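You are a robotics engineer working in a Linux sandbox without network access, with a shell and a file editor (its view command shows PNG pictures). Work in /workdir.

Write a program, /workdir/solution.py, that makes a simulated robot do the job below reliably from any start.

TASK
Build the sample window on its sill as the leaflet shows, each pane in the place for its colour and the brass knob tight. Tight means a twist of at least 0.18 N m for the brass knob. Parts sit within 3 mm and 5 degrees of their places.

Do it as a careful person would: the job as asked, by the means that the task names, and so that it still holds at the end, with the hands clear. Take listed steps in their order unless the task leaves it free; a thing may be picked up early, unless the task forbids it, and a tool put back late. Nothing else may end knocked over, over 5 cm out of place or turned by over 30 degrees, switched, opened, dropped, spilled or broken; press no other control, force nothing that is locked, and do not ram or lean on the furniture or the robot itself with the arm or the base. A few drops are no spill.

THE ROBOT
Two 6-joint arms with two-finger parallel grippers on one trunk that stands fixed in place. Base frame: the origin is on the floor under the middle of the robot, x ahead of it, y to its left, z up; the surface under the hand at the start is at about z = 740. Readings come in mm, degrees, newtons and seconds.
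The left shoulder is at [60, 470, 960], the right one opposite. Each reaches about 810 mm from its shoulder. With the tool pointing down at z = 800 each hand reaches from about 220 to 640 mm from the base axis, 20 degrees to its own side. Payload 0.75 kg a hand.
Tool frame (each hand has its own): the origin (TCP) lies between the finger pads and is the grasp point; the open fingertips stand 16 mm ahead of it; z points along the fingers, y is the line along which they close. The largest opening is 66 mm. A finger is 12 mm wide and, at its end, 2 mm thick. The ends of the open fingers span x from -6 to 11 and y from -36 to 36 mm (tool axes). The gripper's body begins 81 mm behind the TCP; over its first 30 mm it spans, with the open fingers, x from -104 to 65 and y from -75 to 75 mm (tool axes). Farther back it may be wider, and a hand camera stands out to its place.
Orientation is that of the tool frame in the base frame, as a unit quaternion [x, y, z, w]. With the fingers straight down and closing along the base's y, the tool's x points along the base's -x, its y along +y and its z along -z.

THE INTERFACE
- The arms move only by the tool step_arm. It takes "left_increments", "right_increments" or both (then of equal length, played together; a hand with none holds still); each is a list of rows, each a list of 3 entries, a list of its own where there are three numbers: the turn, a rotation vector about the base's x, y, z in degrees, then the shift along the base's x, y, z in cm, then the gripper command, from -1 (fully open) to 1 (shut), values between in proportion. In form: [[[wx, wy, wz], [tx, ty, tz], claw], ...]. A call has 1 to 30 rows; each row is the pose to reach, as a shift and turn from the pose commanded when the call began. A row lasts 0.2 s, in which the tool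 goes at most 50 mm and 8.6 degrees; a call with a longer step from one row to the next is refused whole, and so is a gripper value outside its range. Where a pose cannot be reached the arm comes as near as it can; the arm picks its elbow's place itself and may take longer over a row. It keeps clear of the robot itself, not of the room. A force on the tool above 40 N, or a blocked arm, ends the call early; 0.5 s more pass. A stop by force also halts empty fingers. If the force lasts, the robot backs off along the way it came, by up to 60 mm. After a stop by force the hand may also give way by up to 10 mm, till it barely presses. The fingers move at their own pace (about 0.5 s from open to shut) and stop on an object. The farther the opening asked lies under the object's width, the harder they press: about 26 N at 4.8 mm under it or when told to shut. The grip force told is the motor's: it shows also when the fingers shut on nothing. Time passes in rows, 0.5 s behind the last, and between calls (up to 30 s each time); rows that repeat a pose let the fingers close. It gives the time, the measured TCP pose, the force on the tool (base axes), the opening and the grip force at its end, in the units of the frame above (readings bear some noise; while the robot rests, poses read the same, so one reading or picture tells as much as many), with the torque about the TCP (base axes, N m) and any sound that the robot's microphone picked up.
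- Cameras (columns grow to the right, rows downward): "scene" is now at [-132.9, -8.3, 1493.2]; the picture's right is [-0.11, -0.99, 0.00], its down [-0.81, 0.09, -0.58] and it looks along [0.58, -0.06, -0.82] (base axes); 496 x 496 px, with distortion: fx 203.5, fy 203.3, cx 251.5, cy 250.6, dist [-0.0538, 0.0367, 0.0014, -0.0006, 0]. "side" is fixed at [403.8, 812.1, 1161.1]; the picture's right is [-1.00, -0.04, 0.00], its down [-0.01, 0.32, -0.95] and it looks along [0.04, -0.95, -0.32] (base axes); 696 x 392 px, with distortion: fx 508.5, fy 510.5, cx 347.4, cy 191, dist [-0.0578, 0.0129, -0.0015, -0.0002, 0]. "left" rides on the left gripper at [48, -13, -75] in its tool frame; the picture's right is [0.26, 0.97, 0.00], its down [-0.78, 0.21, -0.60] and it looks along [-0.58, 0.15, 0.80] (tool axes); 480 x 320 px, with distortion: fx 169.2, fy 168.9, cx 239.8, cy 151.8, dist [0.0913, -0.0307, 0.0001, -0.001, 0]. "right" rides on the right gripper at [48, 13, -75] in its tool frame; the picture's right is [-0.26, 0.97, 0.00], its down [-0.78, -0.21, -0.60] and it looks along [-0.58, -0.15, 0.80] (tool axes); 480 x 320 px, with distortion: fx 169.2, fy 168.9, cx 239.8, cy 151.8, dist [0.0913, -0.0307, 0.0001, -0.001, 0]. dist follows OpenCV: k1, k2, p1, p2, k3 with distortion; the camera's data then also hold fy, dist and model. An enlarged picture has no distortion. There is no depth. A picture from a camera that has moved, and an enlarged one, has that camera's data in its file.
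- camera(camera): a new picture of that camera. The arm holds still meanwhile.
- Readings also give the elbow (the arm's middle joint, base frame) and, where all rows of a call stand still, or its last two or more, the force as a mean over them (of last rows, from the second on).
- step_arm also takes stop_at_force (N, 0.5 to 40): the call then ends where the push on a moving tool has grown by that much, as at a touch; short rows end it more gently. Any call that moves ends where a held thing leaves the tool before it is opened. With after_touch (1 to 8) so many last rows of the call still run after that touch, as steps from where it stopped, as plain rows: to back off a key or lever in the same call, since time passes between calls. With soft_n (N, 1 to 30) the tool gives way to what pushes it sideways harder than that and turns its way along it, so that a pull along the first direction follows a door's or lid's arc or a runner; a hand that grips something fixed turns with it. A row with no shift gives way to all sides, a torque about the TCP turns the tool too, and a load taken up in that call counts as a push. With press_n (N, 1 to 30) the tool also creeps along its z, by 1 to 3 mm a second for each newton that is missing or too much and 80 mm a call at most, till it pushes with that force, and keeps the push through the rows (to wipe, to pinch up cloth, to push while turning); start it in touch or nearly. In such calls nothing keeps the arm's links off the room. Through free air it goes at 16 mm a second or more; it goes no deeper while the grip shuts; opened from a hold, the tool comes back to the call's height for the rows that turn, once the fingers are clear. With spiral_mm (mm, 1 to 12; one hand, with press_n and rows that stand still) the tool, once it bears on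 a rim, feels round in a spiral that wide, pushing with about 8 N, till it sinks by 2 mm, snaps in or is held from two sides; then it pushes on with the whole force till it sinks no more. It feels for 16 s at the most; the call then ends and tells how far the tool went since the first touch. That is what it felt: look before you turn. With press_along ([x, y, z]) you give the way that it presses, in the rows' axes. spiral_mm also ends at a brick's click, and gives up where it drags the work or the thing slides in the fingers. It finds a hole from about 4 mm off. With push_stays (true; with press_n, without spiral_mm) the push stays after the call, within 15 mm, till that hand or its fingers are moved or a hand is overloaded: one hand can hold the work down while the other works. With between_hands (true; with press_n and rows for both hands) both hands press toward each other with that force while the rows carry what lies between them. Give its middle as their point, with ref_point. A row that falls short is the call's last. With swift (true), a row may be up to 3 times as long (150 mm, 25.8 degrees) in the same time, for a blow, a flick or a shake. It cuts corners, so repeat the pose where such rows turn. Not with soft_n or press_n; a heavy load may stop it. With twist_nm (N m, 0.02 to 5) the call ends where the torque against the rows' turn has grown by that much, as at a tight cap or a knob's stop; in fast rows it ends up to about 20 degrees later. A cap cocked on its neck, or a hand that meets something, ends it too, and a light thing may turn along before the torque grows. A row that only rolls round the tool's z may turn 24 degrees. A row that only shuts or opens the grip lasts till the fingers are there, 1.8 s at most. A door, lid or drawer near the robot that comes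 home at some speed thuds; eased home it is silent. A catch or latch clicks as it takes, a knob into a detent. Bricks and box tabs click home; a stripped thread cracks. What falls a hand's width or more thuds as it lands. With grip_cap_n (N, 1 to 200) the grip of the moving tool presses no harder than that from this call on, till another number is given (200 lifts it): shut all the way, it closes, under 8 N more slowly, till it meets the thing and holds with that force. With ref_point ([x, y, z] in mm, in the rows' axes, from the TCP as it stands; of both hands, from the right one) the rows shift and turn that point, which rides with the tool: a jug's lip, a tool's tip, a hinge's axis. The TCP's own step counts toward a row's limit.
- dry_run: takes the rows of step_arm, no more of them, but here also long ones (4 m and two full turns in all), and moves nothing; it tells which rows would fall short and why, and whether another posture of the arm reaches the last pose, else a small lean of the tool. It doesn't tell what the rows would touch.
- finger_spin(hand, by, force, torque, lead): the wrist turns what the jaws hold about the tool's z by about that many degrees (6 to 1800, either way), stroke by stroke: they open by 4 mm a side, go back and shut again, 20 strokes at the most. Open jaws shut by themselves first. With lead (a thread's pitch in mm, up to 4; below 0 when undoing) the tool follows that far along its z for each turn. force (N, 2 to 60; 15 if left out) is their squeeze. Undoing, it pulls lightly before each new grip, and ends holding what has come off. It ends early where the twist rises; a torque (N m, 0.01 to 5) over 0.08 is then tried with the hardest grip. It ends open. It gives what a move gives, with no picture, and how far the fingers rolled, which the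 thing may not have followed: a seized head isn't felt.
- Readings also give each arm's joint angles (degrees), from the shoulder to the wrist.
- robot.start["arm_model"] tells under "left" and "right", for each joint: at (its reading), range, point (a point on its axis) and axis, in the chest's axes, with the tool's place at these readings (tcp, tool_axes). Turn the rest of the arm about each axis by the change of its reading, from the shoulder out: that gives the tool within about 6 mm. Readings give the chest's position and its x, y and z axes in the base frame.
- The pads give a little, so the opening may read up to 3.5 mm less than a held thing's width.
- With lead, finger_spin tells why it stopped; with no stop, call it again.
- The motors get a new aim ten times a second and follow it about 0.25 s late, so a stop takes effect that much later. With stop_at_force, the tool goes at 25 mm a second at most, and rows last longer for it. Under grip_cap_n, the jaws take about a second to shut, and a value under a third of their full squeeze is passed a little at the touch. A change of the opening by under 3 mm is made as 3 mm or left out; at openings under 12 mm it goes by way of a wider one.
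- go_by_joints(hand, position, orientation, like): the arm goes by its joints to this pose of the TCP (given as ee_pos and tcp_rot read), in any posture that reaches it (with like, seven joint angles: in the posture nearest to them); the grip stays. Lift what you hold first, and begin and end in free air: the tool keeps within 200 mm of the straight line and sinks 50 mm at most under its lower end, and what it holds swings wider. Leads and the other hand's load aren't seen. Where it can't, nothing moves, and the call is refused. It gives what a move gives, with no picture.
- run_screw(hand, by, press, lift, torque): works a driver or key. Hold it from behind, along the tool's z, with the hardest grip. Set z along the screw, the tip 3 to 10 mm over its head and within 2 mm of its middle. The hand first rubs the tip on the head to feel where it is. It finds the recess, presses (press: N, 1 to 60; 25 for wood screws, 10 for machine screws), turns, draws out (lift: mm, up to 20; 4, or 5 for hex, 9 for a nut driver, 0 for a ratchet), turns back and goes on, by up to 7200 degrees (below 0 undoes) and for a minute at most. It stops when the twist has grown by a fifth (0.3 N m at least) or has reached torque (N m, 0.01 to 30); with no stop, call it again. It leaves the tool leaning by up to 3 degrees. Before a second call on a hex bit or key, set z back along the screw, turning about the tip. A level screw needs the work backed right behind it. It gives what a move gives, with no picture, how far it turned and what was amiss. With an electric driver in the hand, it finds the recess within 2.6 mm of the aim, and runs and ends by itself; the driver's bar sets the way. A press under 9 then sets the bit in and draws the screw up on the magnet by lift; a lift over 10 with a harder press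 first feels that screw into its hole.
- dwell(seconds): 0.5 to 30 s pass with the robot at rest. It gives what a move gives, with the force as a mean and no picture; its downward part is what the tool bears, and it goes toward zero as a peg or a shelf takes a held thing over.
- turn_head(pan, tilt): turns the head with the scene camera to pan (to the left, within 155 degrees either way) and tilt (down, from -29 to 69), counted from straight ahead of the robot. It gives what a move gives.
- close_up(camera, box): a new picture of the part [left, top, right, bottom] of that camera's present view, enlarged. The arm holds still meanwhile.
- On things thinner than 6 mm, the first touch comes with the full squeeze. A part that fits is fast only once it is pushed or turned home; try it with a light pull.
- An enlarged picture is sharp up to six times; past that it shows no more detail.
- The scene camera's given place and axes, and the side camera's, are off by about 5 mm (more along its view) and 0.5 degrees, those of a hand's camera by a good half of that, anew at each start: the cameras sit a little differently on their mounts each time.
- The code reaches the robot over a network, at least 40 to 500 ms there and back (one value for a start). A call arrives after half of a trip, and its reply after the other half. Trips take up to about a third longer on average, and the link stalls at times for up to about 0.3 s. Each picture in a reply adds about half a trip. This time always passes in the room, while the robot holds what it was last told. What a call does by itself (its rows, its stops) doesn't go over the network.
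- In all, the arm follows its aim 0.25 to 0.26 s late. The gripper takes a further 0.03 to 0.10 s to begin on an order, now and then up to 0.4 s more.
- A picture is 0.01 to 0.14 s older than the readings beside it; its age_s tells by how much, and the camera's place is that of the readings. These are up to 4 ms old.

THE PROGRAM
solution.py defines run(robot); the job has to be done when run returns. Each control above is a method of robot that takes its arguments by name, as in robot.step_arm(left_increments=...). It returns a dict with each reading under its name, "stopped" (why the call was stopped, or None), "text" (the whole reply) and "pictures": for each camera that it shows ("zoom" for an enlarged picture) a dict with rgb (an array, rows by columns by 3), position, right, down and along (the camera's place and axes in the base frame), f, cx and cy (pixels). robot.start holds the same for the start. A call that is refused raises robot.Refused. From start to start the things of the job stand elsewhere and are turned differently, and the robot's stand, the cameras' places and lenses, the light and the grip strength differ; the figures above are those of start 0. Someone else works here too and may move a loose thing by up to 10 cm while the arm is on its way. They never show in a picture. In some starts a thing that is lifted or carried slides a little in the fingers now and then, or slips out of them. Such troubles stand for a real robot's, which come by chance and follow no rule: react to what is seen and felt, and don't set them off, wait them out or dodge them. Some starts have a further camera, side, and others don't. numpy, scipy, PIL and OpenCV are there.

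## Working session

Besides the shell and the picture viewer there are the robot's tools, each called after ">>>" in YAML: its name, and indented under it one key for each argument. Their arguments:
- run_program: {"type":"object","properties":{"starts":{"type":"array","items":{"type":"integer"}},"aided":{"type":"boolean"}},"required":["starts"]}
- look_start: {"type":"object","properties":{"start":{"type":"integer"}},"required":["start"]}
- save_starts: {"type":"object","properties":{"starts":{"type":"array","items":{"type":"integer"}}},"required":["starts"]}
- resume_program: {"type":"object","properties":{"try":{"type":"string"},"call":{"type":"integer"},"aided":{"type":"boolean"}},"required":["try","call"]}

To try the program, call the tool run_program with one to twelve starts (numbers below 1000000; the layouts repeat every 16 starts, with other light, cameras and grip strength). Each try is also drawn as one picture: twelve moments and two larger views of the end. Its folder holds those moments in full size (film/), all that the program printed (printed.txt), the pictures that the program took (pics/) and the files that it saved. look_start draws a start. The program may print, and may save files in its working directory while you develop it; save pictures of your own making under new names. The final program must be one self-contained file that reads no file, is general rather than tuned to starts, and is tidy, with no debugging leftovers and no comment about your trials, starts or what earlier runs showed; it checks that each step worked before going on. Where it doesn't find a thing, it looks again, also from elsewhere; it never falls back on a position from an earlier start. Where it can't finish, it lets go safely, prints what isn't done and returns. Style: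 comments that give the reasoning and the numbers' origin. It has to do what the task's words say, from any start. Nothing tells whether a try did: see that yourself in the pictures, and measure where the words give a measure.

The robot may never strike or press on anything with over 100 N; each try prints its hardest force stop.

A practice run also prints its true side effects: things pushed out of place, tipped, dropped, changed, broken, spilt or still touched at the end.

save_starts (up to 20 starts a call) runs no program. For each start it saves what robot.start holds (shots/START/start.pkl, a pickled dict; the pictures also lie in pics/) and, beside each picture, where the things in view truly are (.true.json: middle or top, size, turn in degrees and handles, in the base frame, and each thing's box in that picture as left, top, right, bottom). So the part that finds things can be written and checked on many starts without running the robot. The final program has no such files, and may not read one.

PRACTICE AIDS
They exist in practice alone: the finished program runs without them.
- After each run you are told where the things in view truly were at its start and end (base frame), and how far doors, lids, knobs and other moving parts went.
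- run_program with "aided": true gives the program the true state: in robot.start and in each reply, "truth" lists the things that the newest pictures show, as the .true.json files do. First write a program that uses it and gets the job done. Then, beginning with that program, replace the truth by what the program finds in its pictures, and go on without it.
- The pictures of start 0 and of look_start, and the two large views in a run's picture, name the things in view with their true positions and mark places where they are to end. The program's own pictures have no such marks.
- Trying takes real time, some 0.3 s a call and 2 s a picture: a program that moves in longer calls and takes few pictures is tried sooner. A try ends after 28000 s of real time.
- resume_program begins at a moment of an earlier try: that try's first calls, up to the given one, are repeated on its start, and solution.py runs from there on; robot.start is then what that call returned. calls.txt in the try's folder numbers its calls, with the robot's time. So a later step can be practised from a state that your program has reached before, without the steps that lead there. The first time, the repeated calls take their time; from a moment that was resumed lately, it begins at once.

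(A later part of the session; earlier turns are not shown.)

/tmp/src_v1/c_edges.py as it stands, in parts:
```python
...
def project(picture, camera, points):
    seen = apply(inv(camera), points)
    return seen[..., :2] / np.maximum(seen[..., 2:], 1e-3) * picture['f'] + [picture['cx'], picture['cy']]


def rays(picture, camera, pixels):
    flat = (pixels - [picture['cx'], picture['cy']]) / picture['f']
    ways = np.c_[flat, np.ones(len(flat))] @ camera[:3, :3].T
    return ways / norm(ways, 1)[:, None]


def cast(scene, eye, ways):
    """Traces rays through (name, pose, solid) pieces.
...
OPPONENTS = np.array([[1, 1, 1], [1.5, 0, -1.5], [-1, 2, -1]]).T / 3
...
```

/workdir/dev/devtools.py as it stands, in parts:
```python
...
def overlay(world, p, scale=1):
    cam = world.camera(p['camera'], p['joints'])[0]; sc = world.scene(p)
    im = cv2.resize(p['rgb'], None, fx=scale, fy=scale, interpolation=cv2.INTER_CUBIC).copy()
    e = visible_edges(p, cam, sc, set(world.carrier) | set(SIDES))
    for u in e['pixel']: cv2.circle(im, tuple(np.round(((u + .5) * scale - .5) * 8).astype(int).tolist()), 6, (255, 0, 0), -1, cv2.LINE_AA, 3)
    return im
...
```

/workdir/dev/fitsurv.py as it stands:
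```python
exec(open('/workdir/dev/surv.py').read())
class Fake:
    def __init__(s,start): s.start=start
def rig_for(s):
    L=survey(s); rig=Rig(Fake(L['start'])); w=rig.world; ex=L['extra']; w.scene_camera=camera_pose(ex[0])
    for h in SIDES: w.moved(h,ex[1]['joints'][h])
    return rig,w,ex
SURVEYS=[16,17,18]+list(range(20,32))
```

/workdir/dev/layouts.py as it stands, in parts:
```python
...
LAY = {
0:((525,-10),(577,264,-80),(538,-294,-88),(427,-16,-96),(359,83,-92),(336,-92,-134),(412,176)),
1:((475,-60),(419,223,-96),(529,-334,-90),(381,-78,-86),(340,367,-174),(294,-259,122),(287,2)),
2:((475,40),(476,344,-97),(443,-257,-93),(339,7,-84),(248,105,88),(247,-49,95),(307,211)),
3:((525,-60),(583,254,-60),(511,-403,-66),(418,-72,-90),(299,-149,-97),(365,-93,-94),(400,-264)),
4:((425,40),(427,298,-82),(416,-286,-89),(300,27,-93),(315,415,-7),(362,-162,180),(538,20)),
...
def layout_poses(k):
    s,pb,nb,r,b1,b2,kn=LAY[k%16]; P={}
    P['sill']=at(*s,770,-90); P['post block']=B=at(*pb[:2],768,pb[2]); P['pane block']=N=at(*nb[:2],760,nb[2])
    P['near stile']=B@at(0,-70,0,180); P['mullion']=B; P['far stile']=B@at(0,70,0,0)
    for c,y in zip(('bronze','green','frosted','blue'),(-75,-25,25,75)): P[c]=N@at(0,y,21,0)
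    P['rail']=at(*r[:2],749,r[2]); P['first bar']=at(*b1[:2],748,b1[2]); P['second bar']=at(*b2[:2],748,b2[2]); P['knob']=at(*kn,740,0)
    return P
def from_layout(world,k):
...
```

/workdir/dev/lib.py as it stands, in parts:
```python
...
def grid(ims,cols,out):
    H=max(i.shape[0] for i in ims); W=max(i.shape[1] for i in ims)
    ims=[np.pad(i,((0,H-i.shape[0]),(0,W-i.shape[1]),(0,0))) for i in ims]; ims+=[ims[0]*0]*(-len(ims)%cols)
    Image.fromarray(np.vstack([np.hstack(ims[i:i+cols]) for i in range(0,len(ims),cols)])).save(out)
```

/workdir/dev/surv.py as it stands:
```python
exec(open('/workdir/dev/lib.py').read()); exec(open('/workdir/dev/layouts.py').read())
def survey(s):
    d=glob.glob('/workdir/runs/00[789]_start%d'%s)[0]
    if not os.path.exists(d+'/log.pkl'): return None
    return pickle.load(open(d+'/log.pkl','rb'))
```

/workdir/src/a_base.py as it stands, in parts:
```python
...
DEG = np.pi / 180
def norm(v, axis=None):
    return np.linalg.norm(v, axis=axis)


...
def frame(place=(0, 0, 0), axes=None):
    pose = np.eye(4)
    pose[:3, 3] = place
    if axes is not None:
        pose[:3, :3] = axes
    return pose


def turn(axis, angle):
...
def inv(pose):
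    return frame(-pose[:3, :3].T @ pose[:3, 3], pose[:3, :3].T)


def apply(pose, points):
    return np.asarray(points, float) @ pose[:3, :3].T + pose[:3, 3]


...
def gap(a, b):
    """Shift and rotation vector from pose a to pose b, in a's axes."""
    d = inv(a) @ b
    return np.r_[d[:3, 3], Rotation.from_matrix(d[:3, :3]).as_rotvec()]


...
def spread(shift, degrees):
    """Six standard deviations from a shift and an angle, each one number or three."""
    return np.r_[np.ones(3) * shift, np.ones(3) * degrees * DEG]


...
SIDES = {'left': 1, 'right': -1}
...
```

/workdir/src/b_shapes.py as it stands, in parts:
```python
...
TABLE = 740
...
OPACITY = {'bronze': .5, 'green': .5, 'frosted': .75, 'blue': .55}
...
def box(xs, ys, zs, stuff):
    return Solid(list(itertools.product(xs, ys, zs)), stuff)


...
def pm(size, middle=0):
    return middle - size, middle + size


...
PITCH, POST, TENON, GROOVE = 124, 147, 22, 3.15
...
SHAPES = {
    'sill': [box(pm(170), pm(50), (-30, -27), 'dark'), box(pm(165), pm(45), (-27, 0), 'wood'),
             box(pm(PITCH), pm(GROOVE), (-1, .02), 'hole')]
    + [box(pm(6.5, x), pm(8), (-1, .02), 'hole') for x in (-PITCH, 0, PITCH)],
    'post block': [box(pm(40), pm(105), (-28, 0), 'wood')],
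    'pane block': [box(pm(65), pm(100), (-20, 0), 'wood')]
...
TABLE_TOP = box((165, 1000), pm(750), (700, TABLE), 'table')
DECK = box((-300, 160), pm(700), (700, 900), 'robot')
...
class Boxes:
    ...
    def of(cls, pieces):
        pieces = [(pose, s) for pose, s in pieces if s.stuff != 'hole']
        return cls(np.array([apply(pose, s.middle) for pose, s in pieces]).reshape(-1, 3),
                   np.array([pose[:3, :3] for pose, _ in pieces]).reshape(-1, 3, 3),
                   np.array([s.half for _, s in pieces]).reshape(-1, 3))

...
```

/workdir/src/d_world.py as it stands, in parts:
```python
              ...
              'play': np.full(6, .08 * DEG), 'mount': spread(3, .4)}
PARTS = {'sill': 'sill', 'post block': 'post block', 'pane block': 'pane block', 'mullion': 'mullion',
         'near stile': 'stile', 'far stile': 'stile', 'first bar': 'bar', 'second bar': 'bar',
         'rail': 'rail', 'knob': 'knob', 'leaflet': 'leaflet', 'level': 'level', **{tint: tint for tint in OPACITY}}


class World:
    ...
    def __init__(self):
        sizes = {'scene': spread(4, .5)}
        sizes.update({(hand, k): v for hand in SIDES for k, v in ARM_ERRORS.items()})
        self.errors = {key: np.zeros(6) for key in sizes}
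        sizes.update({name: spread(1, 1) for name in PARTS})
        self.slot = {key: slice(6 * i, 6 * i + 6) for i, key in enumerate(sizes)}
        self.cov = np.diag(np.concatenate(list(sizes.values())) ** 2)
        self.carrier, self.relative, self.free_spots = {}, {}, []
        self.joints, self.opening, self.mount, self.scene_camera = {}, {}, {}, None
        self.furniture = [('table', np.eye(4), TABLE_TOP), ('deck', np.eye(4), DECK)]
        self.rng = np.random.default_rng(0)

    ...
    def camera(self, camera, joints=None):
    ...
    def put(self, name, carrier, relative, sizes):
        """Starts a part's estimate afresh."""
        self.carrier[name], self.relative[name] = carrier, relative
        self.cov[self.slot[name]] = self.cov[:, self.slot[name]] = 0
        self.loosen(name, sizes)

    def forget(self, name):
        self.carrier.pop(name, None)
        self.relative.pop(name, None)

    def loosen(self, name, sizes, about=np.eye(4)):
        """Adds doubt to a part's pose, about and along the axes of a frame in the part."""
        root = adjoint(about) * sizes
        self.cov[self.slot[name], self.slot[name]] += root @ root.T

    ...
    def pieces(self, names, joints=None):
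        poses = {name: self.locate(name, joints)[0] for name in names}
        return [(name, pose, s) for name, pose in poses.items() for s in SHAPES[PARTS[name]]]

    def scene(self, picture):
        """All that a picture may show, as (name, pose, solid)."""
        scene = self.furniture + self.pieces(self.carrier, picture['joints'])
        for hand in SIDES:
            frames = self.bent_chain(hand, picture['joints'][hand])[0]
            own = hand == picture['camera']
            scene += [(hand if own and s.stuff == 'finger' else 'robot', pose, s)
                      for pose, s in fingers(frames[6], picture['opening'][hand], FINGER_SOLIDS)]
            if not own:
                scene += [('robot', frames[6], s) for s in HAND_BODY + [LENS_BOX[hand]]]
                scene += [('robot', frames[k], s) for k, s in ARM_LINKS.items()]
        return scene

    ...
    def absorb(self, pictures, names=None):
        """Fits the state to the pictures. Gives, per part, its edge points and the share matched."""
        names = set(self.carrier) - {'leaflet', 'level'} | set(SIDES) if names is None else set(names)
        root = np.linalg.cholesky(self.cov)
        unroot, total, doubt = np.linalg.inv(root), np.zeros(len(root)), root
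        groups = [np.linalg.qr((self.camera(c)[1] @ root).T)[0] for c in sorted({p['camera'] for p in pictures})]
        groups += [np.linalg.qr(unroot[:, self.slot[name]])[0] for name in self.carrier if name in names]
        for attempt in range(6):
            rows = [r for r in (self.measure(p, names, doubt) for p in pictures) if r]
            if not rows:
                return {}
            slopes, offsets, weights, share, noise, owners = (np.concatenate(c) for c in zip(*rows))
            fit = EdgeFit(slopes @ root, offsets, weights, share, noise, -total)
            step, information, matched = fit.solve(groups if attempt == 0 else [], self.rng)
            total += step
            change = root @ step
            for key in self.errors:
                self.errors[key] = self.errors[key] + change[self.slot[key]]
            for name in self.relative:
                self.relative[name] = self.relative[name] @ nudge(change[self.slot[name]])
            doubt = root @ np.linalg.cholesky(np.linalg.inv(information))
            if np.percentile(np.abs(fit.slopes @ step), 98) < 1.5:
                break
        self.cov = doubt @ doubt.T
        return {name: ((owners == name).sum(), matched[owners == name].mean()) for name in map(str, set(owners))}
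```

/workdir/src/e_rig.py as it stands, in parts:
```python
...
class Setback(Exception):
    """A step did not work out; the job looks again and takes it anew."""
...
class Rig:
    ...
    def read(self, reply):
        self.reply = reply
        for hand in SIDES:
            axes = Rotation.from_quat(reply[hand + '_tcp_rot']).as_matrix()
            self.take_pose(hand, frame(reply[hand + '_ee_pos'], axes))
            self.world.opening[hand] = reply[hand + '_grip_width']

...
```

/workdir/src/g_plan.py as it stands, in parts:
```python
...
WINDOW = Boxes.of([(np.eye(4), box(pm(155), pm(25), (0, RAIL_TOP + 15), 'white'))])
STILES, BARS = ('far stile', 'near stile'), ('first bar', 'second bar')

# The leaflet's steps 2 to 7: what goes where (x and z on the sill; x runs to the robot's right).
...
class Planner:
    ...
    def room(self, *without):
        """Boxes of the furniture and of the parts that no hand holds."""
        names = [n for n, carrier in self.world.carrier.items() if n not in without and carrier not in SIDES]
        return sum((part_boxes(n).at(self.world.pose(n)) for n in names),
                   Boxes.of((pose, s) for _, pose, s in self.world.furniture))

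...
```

```bash
cd /workdir && cat > src/f_find.py <<'E'


# ---------------------------------------------------------------- finding things

# Each material's colour against the table's, as in OPPONENTS: mean and spread of its lit and of
# its shaded faces, measured in pictures under different lights.
TONES = {'table': [((0, 0, 0), (.12, .015, .012)), ((-.3, .01, 0), (.25, .03, .02))],
         'white': [((.55, .02, .015), (.15, .05, .025)), ((-.05, .06, .01), (.3, .025, .015))],
         'wood': [((-.07, .32, .03), (.15, .04, .02)), ((-.7, .29, .02), (.25, .05, .025))],
         'brass': [((-.1, .35, .125), (.4, .07, .03))], 'red': [((-.4, .45, -.25), (.45, .12, .06))],
         'bronze': [((-.35, .3, .03), (.15, .12, .025))], 'green': [((-.22, .08, .18), (.15, .12, .03))],
         'blue': [((-.15, -.18, -.06), (.13, .1, .03))], 'frosted': [((.33, .025, 0), (.1, .025, .015))],
         'dark': [((-1, .1, .01), (.45, .15, .03))]}
ANY_TONE = .1  # density of a colour that belongs to none of them (print, glints, edges)
# Heights of the things' origins over the table as they stand on it.
STANDING = {'leaflet': 0, 'level': 0, 'sill': 30, 'post block': 28, 'pane block': 20, 'rail': 9, 'bar': 8, 'knob': 0}
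SLOTS = {'post block': [frame((0, y, 0)) for y in (-70, 0, 70)],
         'pane block': [frame((0, y, 21)) for y in (-75, -25, 25, 75)]}
LOADS = {'post block': ('near stile', 'mullion', 'far stile'), 'pane block': tuple(OPACITY)}
STILE_GROOVE = [box((7, 13.1), pm(1.5), (0, POST + .1), 'dark')]


class Skin:
    """Points spread evenly over a shape's outer faces, with normals, materials and area each."""

    def __init__(self, solids, count):
        rng, solids = np.random.default_rng(0), [s for s in solids if s.stuff in TONES]
        hulls = [ConvexHull(s.corners) for s in solids]
        triangles = np.vstack([h.points[h.simplices] for h in hulls])
        owners = np.concatenate([[list(TONES).index(s.stuff)] * len(h.simplices) for s, h in zip(solids, hulls)])
        areas = norm(np.cross(triangles[:, 1] - triangles[:, 0], triangles[:, 2] - triangles[:, 0]), 1) / 2
        k = np.searchsorted(np.cumsum(areas), (np.arange(count) + .5) / count * areas.sum())
        points = (rng.dirichlet(np.ones(3), count)[..., None] * triangles[k]).sum(1)
        normals = np.vstack([h.equations[:, :3] for h in hulls])[k]
        outer = ~np.any([(np.c_[points + .5 * normals, np.ones(count)] @ s.planes.T < 0).all(1) for s in solids], 0)
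        self.points, self.normals, self.stuffs, self.area = points[outer], normals[outer], owners[k][outer], areas.sum() / count


class Sight:
    """A picture held against the known scene: how much likelier each pixel is for each material."""

    def __init__(self, world, picture, shrink=2):
        self.picture, self.shrink = picture, shrink
        self.camera = world.camera(picture['camera'], picture['joints'])[0]
        self.size = np.array(picture['rgb'].shape[1::-1]) // shrink
        small = cv2.resize(picture['rgb'].astype(np.float32), tuple(self.size.tolist()), interpolation=cv2.INTER_AREA)
        self.ways = rays(picture, self.camera, (np.indices(self.size[::-1]).reshape(2, -1).T[:, ::-1] + .5) * shrink - .5)
        scene = world.scene(picture)
        self.depth, piece = cast(scene, self.camera[:3, 3], self.ways)[:2]
        known = np.array([list(TONES).index(s.stuff if s.stuff in TONES else 'dark') for _, _, s in scene] + [-1])[piece]
        tones = np.log(small.reshape(-1, 3) + 6) @ OPPONENTS
        # The table fills most of where it is expected, so its median gives exposure and cast.
        self.usable = (known == 0).sum() > 300
        tones -= np.median(tones[known == 0], 0) if self.usable else 0
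        densities = [sum(np.exp(-.5 * (((tones - mean) / size) ** 2).sum(1)) / np.prod(size) for mean, size in modes)
                     / len(modes) / (2 * np.pi) ** 1.5 for modes in TONES.values()]
        self.likely = np.log1p(np.array(densities) / ANY_TONE)
        self.gain = self.likely - np.where(known < 0, 3, self.likely[known, np.arange(len(known))])

    def index(self, points):
        """The pixel of each point, and whether it shows there: in view and behind nothing known."""
        pixels = np.floor((project(self.picture, self.camera, points) + .5) / self.shrink)
        shown = ((pixels >= 0) & (pixels < self.size)).all(-1)
        index = np.where(shown, pixels[..., 1] * self.size[0] + pixels[..., 0], 0).astype(int)
        return index, shown & (norm(points - self.camera[:3, 3], -1) < self.depth[index] + 12)

    def judge(self, skin, poses):
        """For a thing at each pose: its pixels' summed gain and the area shown, both in square mm."""
        points = skin.points @ poses[:, :3, :3].transpose(0, 2, 1) + poses[:, None, :3, 3]
        back = self.camera[:3, 3] - points
        facing = (skin.normals @ poses[:, :3, :3].transpose(0, 2, 1) * back).sum(2) / norm(back, 2)
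        index, shown = self.index(points)
        area = np.maximum(facing, 0) * shown * skin.area
        return np.array([(area * self.gain[skin.stuffs, index]).sum(1), area.sum(1)])

    def hints(self, stuff, height):
        """Where pixels of this material that nothing known explains meet a level plane."""
        chosen = (self.gain[list(TONES).index(stuff)] > 2) & (self.ways[:, 2] < -.1)
        along = (height - self.camera[2, 3]) / self.ways[chosen, 2]
        return (self.camera[:3, 3] + along[:, None] * self.ways[chosen])[along < self.depth[chosen] + 12]


class Finder:
    """Finds things by the colours that they would give the pictures; the edge fit then refines."""

    def __init__(self, world):
        self.world = world

    def sights(self, pictures, shrink=2):
        return [s for s in (Sight(self.world, p, shrink) for p in pictures) if s.usable]

    def table(self, pictures):
        """Measures the table top as the largest patch of its colour, and notes spots free on it."""
        cells = np.stack(np.meshgrid(np.arange(170, 1200, 10), np.arange(-900, 901, 10), [TABLE], indexing='ij'), -1)[:, :, 0]
        bare = np.zeros(cells.shape[:2], bool)
        for sight in self.sights(pictures):
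            index, shown = sight.index(cells)
            bare |= shown & (sight.likely[0, index] > 6.5)
        patches = ndimage.label(ndimage.binary_opening(bare, np.ones((3, 3))))[0]
        top = patches == 1 + np.bincount(patches.ravel(), minlength=2)[1:].argmax()
        if top.sum() < 1000:
            raise Setback('the table is not in sight')
        xs, ys = cells[top.sum(1) > 20, 0, 0], cells[0, top.sum(0) > 15, 1]
        self.world.table = box((xs[0], xs[-1]), (ys[0], ys[-1]), (TABLE - 20, TABLE), 'table')
        spots = cells[::3, ::4][ndimage.binary_erosion(top, np.ones((5, 5)))[::3, ::4], :2]
        self.world.free_spots = sorted(spots[norm(spots - (300, 0), 1) < 350], key=lambda p: norm(p - (300, 0)))

    def search(self, name, pictures, rests=None):
        """The likeliest pose of an unknown thing on the table, or None if nothing there is like it."""
        kind, rng, sights = PARTS[name], self.world.rng, self.sights(pictures)
        skin, found, table = Skin(SHAPES[kind], 150), [], self.world.table
        stuff = list(TONES)[np.bincount(skin.stuffs).argmax()]

        def poses(states, rest):
            out = np.tile(np.eye(4), (len(states), 1, 1))
            out[:, :3, :3] = Rotation.from_rotvec(states[:, 2:] * (0, 0, 1)).as_matrix()
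            out[:, :2, 3], out[:, 2, 3] = states[:, :2], TABLE
            return out @ rest

        for rest in rests or [frame((0, 0, STANDING[kind]))]:
            points = apply(rest, skin.points)
            hints = np.vstack([np.zeros((0, 3))] + [s.hints(stuff, TABLE + points[:, 2].mean()) for s in sights])[:, :2]
            hints = rng.permutation(hints[(np.abs(hints - table.middle[:2]) < table.half[:2]).all(1)])
            hints = hints[np.sort(np.unique(hints // (np.ptp(points, axis=0).max() / 20 + 3), axis=0, return_index=True)[1])][:700]
            if not len(hints):
                continue
            # Half a turn is all that differs; in these yaws a thing's own y points away from the robot.
            states = np.array([(*p, yaw) for p in hints for yaw in np.radians(np.arange(-175, 0, 180 if kind == 'knob' else 10))])
            for size in (12, 8, 5, 3, 2, 1.5, 1, 0):
                gains = sum(s.judge(skin, poses(states, rest))[0] for s in sights)
                best = states[np.argsort(-gains)[:30]]
                states = np.vstack([best, np.repeat(best, 10, 0) + rng.normal(size=(10 * len(best), 3)) * size * (1, 1, .6 * DEG)])
                if size == 5:
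                    skin = Skin(SHAPES[kind], 700)
            found.append((*sum(s.judge(skin, poses(best[:1], rest)) for s in sights)[:, 0], poses(best[:1], rest)[0]))
        gain, area, pose = max(found, key=lambda f: f[0], default=(0, 0, None))
        print('   search', name, round(gain / (area + 1), 1), round(area / (skin.area * len(skin.points)), 2))
        return pose if gain > 2 * area and area > .08 * skin.area * len(skin.points) else None

    def place(self, name, pictures, rests=None):
        """Searches for a thing and enters it in the estimate. False if it is not in these pictures."""
        pose = self.search(name, pictures, rests)
        if pose is not None:
            self.world.put(name, None, pose, np.full(6, 1e-3))
            self.world.loosen(name, spread((4, 4, .4), (.15, .15, 3)), frame(axes=pose[:3, :3].T))
        return pose is not None

    def load(self, block, pictures):
        """Tells which part stands in which of a block's slots, and which way the stiles' grooves face."""
        world, names, sights = self.world, LOADS[block], self.sights(pictures, 1)
        slots = world.pose(block) @ np.array(SLOTS[block])
        gains = np.array([sum(s.judge(Skin(SHAPES[PARTS[n]], 3000), slots)[0] for s in sights) for n in names])
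        order = max(itertools.permutations(range(len(names))), key=lambda o: gains[range(len(names)), o].sum())
        print(gains.round())
        for name, k in zip(names, order):
            world.put(name, block, SLOTS[block][k], spread((.6, .6, .3), (.7, .7, 1)))
        world.absorb(pictures)
        for name in set(names) & set(STILES):
            ways = np.array([np.eye(4), turn('z', np.pi)])
            gains = sum(s.judge(Skin(STILE_GROOVE, 1000), world.pose(name) @ ways)[0] for s in self.sights(pictures, 1))
            print(name, gains)
            world.put(name, block, world.relative[name] @ ways[gains.argmax()], spread((.6, .6, .3), (.7, .7, 1)))
E
python3 - <<'E'
p='/workdir/src/d_world.py'; s=open(p).read()
s=s.replace("""        self.furniture = [('table', np.eye(4), TABLE_TOP), ('deck', np.eye(4), DECK)]
""","""        self.table = box((330, 680), pm(480), (TABLE - 20, TABLE), 'table')  # within reach; measured later
""")
s=s.replace("scene = self.furniture + self.pieces(self.carrier, picture['joints'])","scene = [('table', np.eye(4), self.table), ('deck', np.eye(4), DECK)] + self.pieces(self.carrier, picture['joints'])")
open(p,'w').write(s)
p='/workdir/src/g_plan.py'; s=open(p).read()
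s=s.replace("Boxes.of((pose, s) for _, pose, s in self.world.furniture))","Boxes.of((np.eye(4), s) for s in (TABLE_TOP, DECK)))")
s=s.replace("STILES, BARS = ('far stile', 'near stile'), ('first bar', 'second bar')\n","")
open(p,'w').write(s)
p='/workdir/src/d_world.py'; s=open(p).read()
s=s.replace("**{tint: tint for tint in OPACITY}}\n","**{tint: tint for tint in OPACITY}}\nSTILES, BARS = ('far stile', 'near stile'), ('first bar', 'second bar')\n")
open(p,'w').write(s)
E
cat > dev/findtest.py <<'E'
exec(open('/workdir/dev/fitsurv.py').read())
for s in map(int,sys.argv[1:]):
    rig,w,ex=rig_for(s); F=Finder(w); pics=ex[1:4]; t=time.time(); F.table(pics); T=layout_poses(s)
    print(s,LAY[s%16][0],'table',w.table.corners.min(0)[:2]-LAY[s%16][0],w.table.corners.max(0)[:2]-LAY[s%16][0],len(w.free_spots))
    for name in ('leaflet','level','sill','post block','pane block','rail',*BARS,'knob'):
        if not F.place(name,pics): print('  MISSING',name)
        if name in LOADS: w.absorb(pics); F.load(name,pics)
    out=w.absorb(pics)
    for n in w.carrier:
        P=w.pose(n)
        if n in T:
            d=min((gap(T[m]@f,P) for m in (BARS if n in BARS else STILES if n in STILES else [n]) for f in ((np.eye(4),) if n in STILES or n=='sill' or n in LOADS else (np.eye(4),turn('z',np.pi)))),key=lambda d:norm(d/spread(1,1)))
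            if norm(d[:3])>10 or abs(d[5])>4*DEG and n!='knob': print('  OFF',n,d/spread(1,1),out.get(n))
        else: print('  ',n,P[:2,3]-LAY[s%16][0],np.degrees(np.arctan2(P[1,0],P[0,0])).round())
    print('  %.0f s'%(time.time()-t))
E
OMP_NUM_THREADS=1 python3 dev/findtest.py 18 22
```

```text
18 (475, 40) table [-235. -650.] [465. 640.] 51
   search leaflet 2.8 0.44
   search level 3.2 0.23
   search sill 6.0 0.43
   search post block 4.1 0.32
[[22090. 19219. 18478.]
 [22841. 21312. 19984.]
 [22090. 19219. 18478.]]
far stile [-1200.13  -145.52]
near stile [-3082.62  -115.96]
   search pane block 1.2 0.49
  MISSING pane blockTraceback (most recent call last):
  File "/workdir/dev/findtest.py", line 7, in <module>
    if name in LOADS: w.absorb(pics); F.load(name,pics)
                                      ~~~~~~^^^^^^^^^^^
  File "<string>", line 982, in load
  File "<string>", line 532, in pose
  File "<string>", line 515, in locate
KeyError: 'pane block'
```

```bash
cd /workdir && cat > /tmp/z.py <<'E'
exec(open('/workdir/dev/fitsurv.py').read())
ims=[]
for s in (18,22,25,28):
    rig,w,ex=rig_for(s); from_layout(w,s); w.absorb(ex[1:4]); p=ex[1]
    c=project(p,w.camera('scene')[0],apply(w.pose('mullion'),(0,0,90))).astype(int)
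    ims.append(cv2.resize(p['rgb'][max(0,c[1]-105):c[1]+105,max(0,c[0]-75):c[0]+75],None,fx=2.6,fy=2.6,interpolation=cv2.INTER_CUBIC))
grid(ims,4,'/tmp/a.png')
E
python3 /tmp/z.py
```

```text
(no output)
```

View /tmp/a.png

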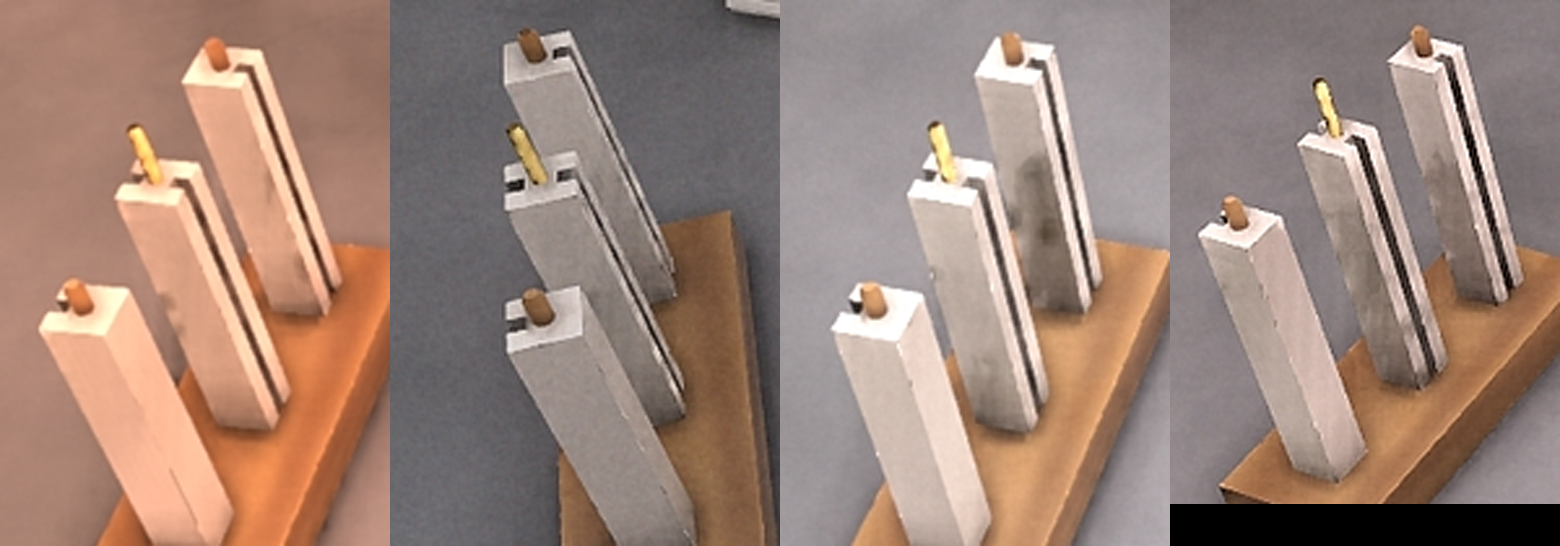

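```bash
cd /workdir && python3 - <<'E'
p='/workdir/src/f_find.py'; s=open(p).read()
s=s.replace("""STILE_GROOVE = [box((7, 13.1), pm(1.5), (0, POST + .1), 'dark')]
""","""# What is seen of the pane block is mostly its panes, in any order; the posts differ by their pins.
GUISES = {**SHAPES, 'pane block': [box(pm(65), (-100, -75), (-20, 0), 'wood')]
          + [box(pm(55), pm(2.5, y), (0, 57), 'glass') for y in (-75, -25, 25, 75)]
          + [box(pm(5, x), (-75, 100), (-20, 0), 'wood') for x in (-60, 60)]}
MARKS = {**SHAPES, 'stile': SHAPES['stile'][3:4], 'mullion': SHAPES['mullion'][3:4]}
""")
s=s.replace("ANY_TONE = .1","TONES['glass'] = [mode for tint in OPACITY for mode in TONES[tint]]\nANY_TONE = .1")
s=s.replace("Skin(SHAPES[kind], 150)","Skin(GUISES[kind], 150)").replace("Skin(SHAPES[kind], 700)","Skin(GUISES[kind], 700)")
s=s.replace("Skin(SHAPES[PARTS[n]], 3000)","Skin(MARKS[PARTS[n]], 500)")
s=s.replace("        densities = [sum(","        self.brightness = tones[:, 0]\n        densities = [sum(")
a=s.index("        for name in set(names) & set(STILES):")
s=s[:a]+'''        for name in set(names) & set(STILES):
            ways, sights = (np.eye(4), turn('z', np.pi)), self.sights(pictures, 1)
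            print(name,[sum(s.groove(world.pose(name) @ way) for s in sights) for way in ways])
            way = max(ways, key=lambda way: sum(s.groove(world.pose(name) @ way) for s in sights))
            world.put(name, block, world.relative[name] @ way, spread((.6, .6, .3), (.7, .7, 1)))
'''
s=s.replace('''    def hints(self''','''    def groove(self, pose):
        """How much darker a post at this pose is where its groove should be, on top and down the side."""
        facing = apply(inv(pose), self.camera[:3, 3])[0] > 100
        line = np.array([(10, 0, POST)] * 2 + [(13, 0, z) for z in (110, 120, 130, 140) if facing])
        index, shown = self.index(apply(pose, line + np.array([(0, -7.5, 0), (0, 0, 0), (0, 7.5, 0)])[:, None]))
        return ((.5, -1, .5) @ self.brightness[index]) @ shown.all(0)

    def hints(self''')
open(p,'w').write(s)
E
(OMP_NUM_THREADS=1 python3 dev/findtest.py 16 17 18 20 21 22 23 > /tmp/fa.txt 2>&1 &); OMP_NUM_THREADS=1 python3 dev/findtest.py 24 25 26 27 28 29 30 31 > /tmp/fb.txt 2>&1;  cat /tmp/fa.txt /tmp/fb.txt | sed 's/np.float64//g; s/   search //' | awk '/table/{printf "\n"} {printf "%s | ", $0}' | sed -E 's/([0-9]\.[0-9]{2})[0-9]+/\1/g; s/ +/ /g' | cut -c1-900
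```

```text
16 (525, -10) table [-235. -650.] [495. 650.] 52 | leaflet 3.4 0.36 | level 3.7 0.23 | sill 6.2 0.4 | post block 3.2 0.52 | [[ 343. -132. 454.] | [-536. 85. -625.] | [ 343. -132. 454.]] | far stile [(7.06), (0.01)] | near stile [(0.23), (2.43)] | pane block 4.4 0.42 | [[ 6353. 1085. -3353. -1315.] | [-25967. 27765. 3660. -1658.] | [-25959. -4165. 51880. 13851.] | [-25900. -4481. -2929. 37794.]] | rail 4.6 0.39 | first bar 4.1 0.33 | second bar 4.1 0.34 | knob 4.7 0.53 | leaflet [287.78 -84.22] -106.0 | level [ 243.37 -577.52] 178.0 | OFF sill [-2.21 18.19 0.21 -0.05 0.05 0.26] (np.int64(286), (0.78)) | OFF post block [-0.9 17.05 -0.11 0.09 -0.12 0.47] (np.int64(120), (0.67)) | OFF near stile [ 0.31 -17.94 -0.06 -0.31 -0.1 -0.16] (np.int64(99), (0.88)) | OFF mullion [-0.45 17.12 -0.08 -0.07 0.05 0.11] (np.int64(93), (0.79)) | OFF far stile [-0.71 17.92 0.22 0.17 0.12 -0.59] (np.int64(80),
17 (475, -60) table [-235. -620.] [455. 640.] 79 | leaflet 4.5 0.38 | level 3.3 0.25 | sill 6.2 0.47 | post block 3.2 0.6 | [[ 477. -0. 957.] | [-415. 1103. -857.] | [ 477. -0. 957.]] | far stile [(0.02), (2.23)] | near stile [(13.49), (0.04)] | pane block 4.4 0.34 | [[ 4423. 454. -3234. -1172.] | [-21479. 21457. 1085. -1772.] | [-21484. -2817. 39536. 8884.] | [-21343. -3108. -3331. 29248.]] | rail 4.7 0.46 | first bar 3.6 0.65 | second bar 3.8 0.34 | knob 5.3 0.26 | leaflet [289.44 106.29] -91.0 | level [ 223.26 -563.13] 178.0 | OFF first bar [ 293.81 -199.95 -0.04 0. -0.01 -86.92] (np.int64(81), (0.35)) | 17 s | 
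18 (475, 40) table [-235. -650.] [465. 640.] 51 | leaflet 2.8 0.44 | level 3.2 0.23 | sill 6.0 0.43 | post block 4.1 0.32 | [[ 436. -13. 479.] | [-486. 271. -479.] | [ 436. -13. 479.]] | far stile [(6.33), (0.0)] | near stile [(0.03), (0.0)] | pane block 4.5 0.43 | [[ 5401. 439. -2296. -772.] | [-32009. 29676. 3129. -916.] | [-32011. -5184. 56582. 12421.] | [-31961. -5311. -2094. 41182.]] | rail 1.7 0.39 | MISSING rail | first bar 3.0 0.39 | second bar 2.4 0.32 | knob 4.0 0.52 | leaflet [238.37 -23.52] -96.0 | level [ 226.28 -576.18] 178.0 | OFF near stile [ 2.77 -144.71 0.04 0.46 -0.02 0.66] (np.int64(86), (0.58)) | OFF second bar [-13.26 90.01 -0.03 -0. -0. 0.76] (np.int64(63), (0.26)) | 15 s | 
20 (425, 40) table [-185. -630.] [465. 650.] 60 | leaflet 4.6 0.43 | level 3.5 0.24 | sill 5.9 0.46 | post block 3.6 0.33 | [[ 492. 7. 482.] | [-455. 605. -508.] | [ 492. 7. 482.]] | far stile [(5.06), (0.07)] | near stile [(0.04), (1.85)] | pane block 4.6 0.39 | [[ 1514. -1912. -2854. -1027.] | [-26922. 22999. -1724. -1351.] | [-26905. -5286. 48072. 7595.] | [-26837. -5286. -3665. 37043.]] | rail 5.1 0.41 | first bar 4.8 0.48 | second bar 3.8 0.33 | knob 4.7 0.27 | leaflet [298.88 -94.56] -83.0 | level [ 217.81 -555.12] 178.0 | OFF second bar [235.33 247.85 0.02 0.01 -0.02 -78.46] (np.int64(52), (0.41)) | 18 s | 
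21 (525, -60) table [-265. -640.] [435. 630.] 66 | leaflet 2.1 0.36 | level 3.2 0.24 | sill 6.0 0.46 | post block 3.7 0.57 | [[ 1018. -148. 706.] | [ -793. 1192. -1066.] | [ 1018. -148. 706.]] | far stile [(22.01), (-0.04)] | near stile [(0.16), (0.0)] | pane block 4.0 0.29 | [[ 3549. 1463. -481. -727.] | [-22885. 19044. 10439. -757.] | [-23082. -4924. 33217. 18278.] | [-23082. -4952. 119. 23911.]] | rail 4.6 0.48 | first bar 3.7 0.56 | second bar 4.3 0.28 | knob 5.1 0.26 | leaflet [227.22 99.13] -67.0 | level [ 211.49 -563.94] 178.0 | OFF sill [ 3.6 -12.22 -0.09 -0.17 0.01 0.8 ] (np.int64(305), (0.82)) | OFF post block [ 7.02 -14.93 -0.1 -0.08 0.08 0.32] (np.int64(114), (0.91)) | OFF near stile [ 6.92 -154.51 0.12 -0.07 0.02 0.22] (np.int64(164), (0.71)) | OFF mullion [ 6.81 -14.54 -0.01 -0.03 -0.03 -0.01] (np.int64(167), (0.62)) | OFF far stile [ 6.54 -15.17 -0.29 -0.16 -0.04 0.61] (np
22 (425, 90) table [-185. -640.] [465. 640.] 52 | leaflet 4.3 0.41 | level 3.5 0.23 | sill 5.9 0.49 | post block 1.5 0.42 | MISSING post block | Traceback (most recent call last): | File "/workdir/dev/findtest.py", line 7, in <module> | if name in LOADS: w.absorb(pics); F.load(name,pics) | ~~~~~~^^^^^^^^^^^ | File "<string>", line 995, in load | File "<string>", line 532, in pose | File "<string>", line 515, in locate | KeyError: 'post block' | 
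24 (575, -60) table [-255. -650.] [465. 640.] 44 | leaflet 1.9 0.23 | MISSING leaflet | level 3.6 0.22 | sill 6.2 0.45 | post block 4.4 0.58 | [[ 450. -24. 966.] | [ -506. 729. -1079.] | [ 450. -24. 966.]] | near stile [(0.04), (0.0)] | far stile [(14.55), (-0.05)] | pane block 4.0 0.35 | [[ 5060. 1712. -1430. -721.] | [-21592. 22232. 7366. -783.] | [-22010. -3427. 37600. 16320.] | [-21965. -3427. -947. 27793.]] | rail 4.9 0.34 | first bar 4.4 0.61 | second bar 4.1 0.61 | knob 4.2 0.53 | level [ 239.31 -581.68] 177.0 | OFF near stile [ 4.2 -136.13 -0.06 0.15 -0.06 0.15] (np.int64(108), (0.61)) | OFF rail [ -3.14 460.75 0.09 -0. 0. 3.04] (np.int64(91), (0.19)) | OFF first bar [-140.49 542.44 0.1 -0.01 0.01 42.62] (np.int64(50), (0.14)) | OFF second bar [-138.94 471.79 -0.12 -0.02 0.04 47.77] (np.int64(67), (0.25)) | 17 s | 
25 (525, -110) table [-245. -580.] [495. 650.] 55 | leaflet 1.7 0.42 | MISSING leaflet | level 1.3 0.24 | MISSING level | sill 6.4 0.49 | post block 3.7 0.62 | [[ 642. -19. 981.] | [ -409. 1043. -1040.] | [ 642. -19. 981.]] | near stile [(0.10), (0.0)] | far stile [(14.32), (0.05)] | pane block 3.1 0.52 | [[ 4780. 1208. -1950. -3808.] | [-34667. -11644. -2013. -3825.] | [ -6963. 44853. 56963. 24013.] | [-34456. -11127. -2008. -3823.]] | rail 4.4 0.5 | first bar 5.0 0.64 | second bar 4.2 0.54 | knob 4.4 0.27 | OFF sill [-2.86 9.75 -0.05 -0. -0.07 0.59] (np.int64(348), (0.75)) | OFF near stile [ -3.91 -133.12 0.25 0.41 0.1 0.36] (np.int64(149), (0.61)) | OFF pane block [-89.35 331.75 -0.05 0.05 -0.05 -16.58] (np.int64(53), (0.23)) | OFF bronze [-111.26 335.09 -0.18 -0. -0.13 -16.42] (np.int64(37), (0.05)) | OFF green [-67.97 428.61 0.03 0.05 -0.05 -16.58] None | OFF frosted [-82.24 330.7 -
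26 (425, -10) table [-185. -640.] [465. 640.] 73 | leaflet 4.2 0.46 | level 3.2 0.25 | sill 5.9 0.44 | post block 3.0 0.31 | [[ 0. 18. 525.] | [-540. 592. -467.] | [ 0. 18. 525.]] | near stile [(0.11), (2.22)] | far stile [(2.70), (-0.04)] | pane block 4.3 0.27 | [[ 1651. -1143. -3765. -646.] | [-18681. 16714. -5996. -1412.] | [-18681. -3378. 28776. 1487.] | [-18431. -3378. -5668. 21757.]] | rail 4.7 0.41 | first bar 3.7 0.65 | second bar 4.2 0.46 | knob 4.8 0.27 | leaflet [303. -86.59] -95.0 | level [ 215.17 -569.04] 178.0 | 16 s | 
27 (525, 90) table [-255. -630.] [455. 640.] 76 | leaflet 3.3 0.32 | level 3.5 0.21 | sill 5.8 0.47 | post block 4.1 0.32 | [[ 548. 38. 516.] | [-456. 679. -543.] | [ 548. 38. 516.]] | near stile [(0.01), (0.0)] | far stile [(6.72), (0.0)] | pane block 4.1 0.53 | [[ 15019. 2737. -4034. -1289.] | [-36654. 42833. 6726. -1515.] | [-36684. -4686. 63412. 17649.] | [-36454. -5380. -3253. 42285.]] | rail 4.2 0.48 | first bar 3.7 0.53 | second bar 3.9 0.27 | knob 4.2 0.54 | leaflet [281.58 3.22] -98.0 | level [ 220.01 -557.95] 177.0 | OFF near stile [ -6.11 -144.53 0.08 0.14 0.07 0.2 ] (np.int64(88), (0.64)) | 15 s | 
28 (575, 40) table [-265. -630.] [465. 660.] 50 | leaflet 2.4 0.3 | level 3.8 0.2 | sill 6.2 0.42 | post block 3.7 0.58 | [[ -990. -1984. -1957.] | [-1461. -2980. -2890.] | [ -990. -1984. -1957.]] | near stile [(0.0), (0.88)] | far stile [(0.0), (0.49)] | pane block 2.7 0.32 | [[14448. 115. -5145. -7.] | [-6863. 18081. -6210. -411.] | [-6863. -140. 22600. -409.] | [-6578. -140. -5827. 18895.]] | rail 4.1 0.45 | first bar 3.7 0.53 | second bar 4.9 0.29 | knob 4.9 0.26 | leaflet [251.9 -25.12] -98.0 | level [ 224.77 -561.05] 178.0 | OFF post block [564.22 135.12 -0.33 0.2 -0. 55.42] (np.int64(73), (0.35)) | OFF near stile [ 563.74 64.46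 -0.5 2.84 1.83 -125.24] (np.int64(137), (0.16)) | OFF mullion [620.49 95.78 -0.45 0.58 0.3 55.76] (np.int64(107), (0.07)) | OFF far stile [ 506.53 104.56 -0.2 1.31 0.62 -124.78] (np.int64(135), (0.11)) | OFF second bar [-433.41 271.96 0.03 -0.01 -0.02 -28.5
29 (425, 40) table [-185. -650.] [485. 640.] 78 | leaflet 4.4 0.37 | level 3.6 0.24 | sill 6.2 0.45 | post block 4.1 0.46 | [[ -606. -948. -969.] | [-1138. -1374. -1424.] | [ -606. -948. -969.]] | near stile [(0.0), (0.74)] | far stile [(0.0), (0.02)] | pane block 1.3 0.31 | MISSING pane block | Traceback (most recent call last): | File "/workdir/dev/findtest.py", line 7, in <module> | if name in LOADS: w.absorb(pics); F.load(name,pics) | ~~~~~~^^^^^^^^^^^ | File "<string>", line 995, in load | File "<string>", line 532, in pose | File "<string>", line 515, in locate | KeyError: 'pane block' | 
```

```bash
cd /workdir && python3 - <<'E'
p='/workdir/src/f_find.py'; s=open(p).read()
s=s.replace("""'white': [((.55, .02, .015), (.15, .05, .025)), ((-.05, .06, .01), (.3, .025, .015))],""",
"""'white': [((.55, .03, .015), (.15, .03, .02)), ((-.05, .06, .01), (.3, .025, .015)),
                   ((.55, -.08, .07), (.15, .05, .04))],  # overexposed under warm light""")
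s=s.replace("""GUISES = {**SHAPES, 'pane block'""","""GUISES = {**SHAPES, 'post block': SHAPES['post block'] + [box(pm(13), pm(12, y), (0, POST), 'white') for y in (-70, 0, 70)],
          'pane block'""")
s=s.replace("return ((.5, -1, .5) @ self.brightness[index]) @ shown.all(0)","return ((.5, -1, .5) @ self.brightness[index] - .2) @ shown.all(0)")
s=s.replace("< table.half[:2]).all(1)])","< table.half[:2] + 60).all(1)])")
s=s.replace("stuff = list(TONES)[np.bincount(skin.stuffs).argmax()]","stuff = np.bincount(skin.stuffs).argmax()")
s=s.replace("self.gain[list(TONES).index(stuff)] > 2","self.gain[stuff] > 2")
s=s.replace("points = apply(rest, skin.points)\n","points = apply(rest, skin.points[skin.stuffs == stuff])\n")
a=s.index("        gain, area, pose = max(found"); b=s.index("    def load(")
s=s[:a]+'''        gain, area, pose = max(found, key=lambda f: f[0], default=(0, 0, None))
        print('   search', name, round(gain / (area + 1), 1), round(area / (skin.area * len(skin.points)), 2))
        # Things in plain view gain 3 to 6 a pixel; the leaflet less, for its print.
        enough = gain > (1 if name == 'leaflet' else 2) * area and area > .08 * skin.area * len(skin.points)
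        return (gain, pose) if enough else (0, None)

    def find(self, names, pictures):
        """Enters in the estimate those of these unknown things that the pictures show.

        The one that explains most goes first, so that no small thing is seen in a large one.
        """
        world, gains = self.world, dict.fromkeys(names, np.inf)
        while gains:
            name = max(gains, key=gains.get)
            gains[name], pose = self.search(name, pictures)
            if pose is None or gains[name] == max(gains.values()):
                del gains[name]
                if pose is not None:
                    self.enter(name, pose, pictures)

    def enter(self, name, pose, pictures):
        """Fits a found thing's edges, and drops it again if they are not there."""
        world = self.world
        world.put(name, None, pose, np.full(6, 1e-3))
        world.loosen(name, spread((4, 4, .4), (.15, .15, 3)), frame(axes=pose[:3, :3].T))
        if name in LOADS:
            self.load(name, pictures)
        elif name in PARTS.keys() - OBSTACLES and world.absorb(pictures).get(name, (0, 0))[1] < .4:
            print('   dropped', name)
            world.forget(name)

'''+s[b:]
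s=s.replace("        print(gains.round())\n","")
s=s.replace("            print(name,[sum(s.groove(world.pose(name) @ way) for s in sights) for way in ways])\n","            print('   groove',np.array([sum(s.groove(world.pose(name) @ way) for s in sights) for way in ways]))\n")
s=s.replace("        world, names, sights = self.world, LOADS[block], self.sights(pictures, 1)\n","        world, names, sights = self.world, LOADS[block], self.sights(pictures, 1)\n")
open(p,'w').write(s)
p='/workdir/src/d_world.py'; s=open(p).read()
s=s.replace("STILES, BARS = ('far stile', 'near stile'), ('first bar', 'second bar')\n","STILES, BARS, OBSTACLES = ('far stile', 'near stile'), ('first bar', 'second bar'), {'leaflet', 'level'}\n")
s=s.replace("set(self.carrier) - {'leaflet', 'level'} | set(SIDES)","set(self.carrier) - OBSTACLES | set(SIDES)")
open(p,'w').write(s)
E
cat > dev/findtest.py <<'E'
exec(open('/workdir/dev/fitsurv.py').read())
import io,contextlib
for s in map(int,sys.argv[1:]):
    rig,w,ex=rig_for(s); F=Finder(w); pics=ex[1:4]; t=time.time(); F.table(pics); T=layout_poses(s); buf=io.StringIO()
    with contextlib.redirect_stdout(buf): F.find(('leaflet','level','sill','post block','pane block','rail',*BARS,'knob'),pics)
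    out=w.absorb(pics); last={}
    for l in buf.getvalue().split('\n'):
        if 'search' in l: last[l[10:15]]=l.split()[-2]
    print(s,'%.0fs'%(time.time()-t),' '.join('%s %s'%kv for kv in last.items()),[l[10:] for l in buf.getvalue().split('\n') if 'groove' in l or 'dropped' in l],'MISSING' if len(w.carrier)<len(PARTS) else '',set(PARTS)-set(w.carrier) or '')
    fix=T['sill']@inv(w.pose('sill')) if 'sill' in w.carrier else np.eye(4)
    for n in w.carrier:
        P=fix@w.pose(n)
        if n in T:
            d=min((gap(T[m]@f,P) for m in (BARS if n in BARS else STILES if n in STILES else [n]) for f in ((np.eye(4),) if n in STILES or n=='sill' or n in LOADS else (np.eye(4),turn('z',np.pi)))),key=lambda d:norm(d/spread(1,1)))
            if norm(d[:3])>7 or abs(d[5])>4*DEG and n!='knob': print('  OFF',n,d/spread(1,1),out.get(n))
    cv2.imwrite('/tmp/find%d.png'%s,np.hstack([overlay(w,p) for p in pics])[...,::-1])
E
(OMP_NUM_THREADS=1 python3 dev/findtest.py 16 17 18 20 21 22 23 > /tmp/fa.txt 2>&1 &); OMP_NUM_THREADS=1 python3 dev/findtest.py 24 25 26 27 28 29 30 31 > /tmp/fb.txt 2>&1;  cat /tmp/fa.txt /tmp/fb.txt | sed 's/np.float64//g' | cut -c1-250
```

```text
16 30s leafl 3.3 level 3.6 sill  6.2 post  2.9 pane  4.4 rail  4.7 first 4.5 secon 4.5 knob  4.7 ['[-2.19  2.03]', '[ 4.46 -0.4 ]', ' first bar', ' second bar'] MISSING {'second bar', 'first bar'}
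17 30s leafl 4.5 level 3.2 sill  6.2 post  3.3 pane  4.4 rail  4.9 first 4.5 secon 4.5 knob  5.3 ['[-1.99  1.83]', '[11.09 -0.75]', ' first bar', ' second bar'] MISSING {'second bar', 'first bar'}
18 31s leafl 4.5 level 3.2 sill  6.0 post  3.8 pane  4.5 rail  4.9 first 4.3 secon 4.2 knob  4.0 ['[-1.13  0.  ]', '[5.14 0.  ]']  
20 31s leafl 4.7 level 3.5 sill  5.9 post  3.6 pane  4.5 rail  5.2 first 4.1 secon 4.9 knob  4.8 ['[-1.17  1.45]', '[ 3.79 -0.32]', ' first bar'] MISSING {'first bar'}
21 30s leafl 2.8 level 3.2 sill  6.0 post  3.3 pane  4.0 rail  4.7 first 3.6 secon 4.6 knob  5.1 ['[-2.21  0.  ]', '[20.41 -0.85]', ' second bar'] MISSING {'second bar'}
22 28s leafl 4.3 level 3.6 sill  5.9 post  3.6 pane  4.6 rail  5.2 first 4.3 secon 4.2 knob  4.7 ['[-0.9   1.68]', '[ 5.1  -0.37]', ' second bar'] MISSING {'second bar'}
23 28s leafl 4.3 level 0.9 sill  6.4 post  3.3 pane  4.2 rail  4.8 first 6.0 secon 6.0 knob  4.6 ['[-0.76  3.15]', '[ 2.77 -0.7 ]', ' second bar', ' first bar'] MISSING {'level', 'second bar', 'first bar'}
24 31s leafl 1.9 level 3.6 sill  6.2 post  3.5 pane  4.1 rail  4.0 first 4.5 secon 4.6 knob  4.3 ['[12.34 -0.45]', '[-1.18  0.  ]', ' second bar', ' first bar'] MISSING {'second bar', 'first bar'}
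25 28s leafl 2.0 level 1.2 sill  6.4 post  3.4 pane  4.2 rail  4.4 first 3.1 secon 3.6 knob  4.3 ['[11.93 -0.75]', '[-2.3  0. ]', ' second bar'] MISSING {'level', 'second bar'}
26 32s leafl 4.3 level 3.3 sill  5.9 post  3.3 pane  4.3 rail  4.8 first 3.6 secon 4.1 knob  4.8 ['[0.06 0.19]', '[-0.02  0.21]']  
  OFF post block [ -0.55 -54.07  -1.01  -0.02  -0.13  -0.13] (np.int64(45), (0.6202029583557556))
  OFF near stile [  1.48 -15.76  -1.03   0.21   0.03   6.29] (np.int64(35), (0.46324376036091924))
  OFF mullion [  -1.52 -124.33   -1.02   -0.42   -1.08   -1.49] (np.int64(53), (0.14999314329258745))
  OFF far stile [  0.49 -85.74  -1.08  -0.06   0.71   1.18] (np.int64(50), (0.5710345147765942))
27 27s leafl 3.4 level 3.5 sill  5.8 post  4.0 pane  4.1 rail  4.2 first 3.6 secon 4.4 knob  4.2 ['[-1.19  0.  ]', '[5.53 0.  ]', ' second bar'] MISSING {'second bar'}
28 30s leafl 1.8 level 3.7 sill  6.1 post  4.0 pane  4.0 rail  4.1 first 3.6 secon 4.4 knob  4.9 ['[5.74 0.  ]', '[-1.17  0.  ]', ' second bar'] MISSING {'second bar'}
29 26s leafl 4.6 level 3.6 sill  6.2 post  3.8 pane  4.6 rail  5.0 first 3.6 secon 4.3 knob  4.8 ['[ 6.64 -0.1 ]', '[-1.17  1.16]', ' second bar'] MISSING {'second bar'}
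  OFF first bar [-349.79 -221.07    0.79    0.14    0.2    43.3 ] (np.int64(84), (0.484240212259592))
30 28s leafl 4.5 level 3.6 sill  5.9 post  3.2 pane  4.2 rail  4.8 first 3.6 secon 3.1 knob  5.5 ['[ 5.16 -0.42]', '[-1.21  1.52]', ' second bar'] MISSING {'second bar'}
31 27s leafl 2.6 level 3.7 sill  6.2 post  3.9 pane  4.4 rail  4.8 first 3.6 secon 4.5 knob  5.1 ['[ 0.85 -0.36]', '[-1.25  1.49]', ' second bar'] MISSING {'second bar'}
```

```bash
cd /workdir && cat > /tmp/fv.py <<'E'
exec(open('/workdir/dev/fitsurv.py').read())
import io,contextlib
ims=[]
for s in map(int,sys.argv[1:]):
    rig,w,ex=rig_for(s); F=Finder(w); pics=ex[1:4]; F.table(pics)
    with contextlib.redirect_stdout(io.StringIO()): F.find(('leaflet','level','sill','post block','pane block','rail'),pics)
    g,pose=F.search('first bar',pics); print(pose[:3,3], w.table.corners.min(0),w.table.corners.max(0))
    for p in pics:
        S=Sight(w,p); im=overlay(w,p); m=cv2.resize((S.gain[1]>2).reshape(248,248).astype(np.uint8),(496,496))>0; im[m]=(0,255,255)
        cv2.circle(im,tuple(project(p,S.camera,pose[:3,3]).astype(int).tolist()),12,(255,0,255),2); ims.append(im)
grid(ims,3,'/tmp/a.png')
E
OMP_NUM_THREADS=1 python3 /tmp/fv.py 16 23 26
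```

```text
   search first bar 4.5 0.32
[ 595.79 -735.52  748.  ] [ 290. -660.  720.] [1020.  640.  740.]
   search first bar 3.4 0.57
[ 591.87 -157.78  748.  ] [ 240. -690.  720.] [960. 530. 740.]
   search first bar 3.6 0.65
[584.64 202.13 748.  ] [ 240. -650.  720.] [890. 630. 740.]
```

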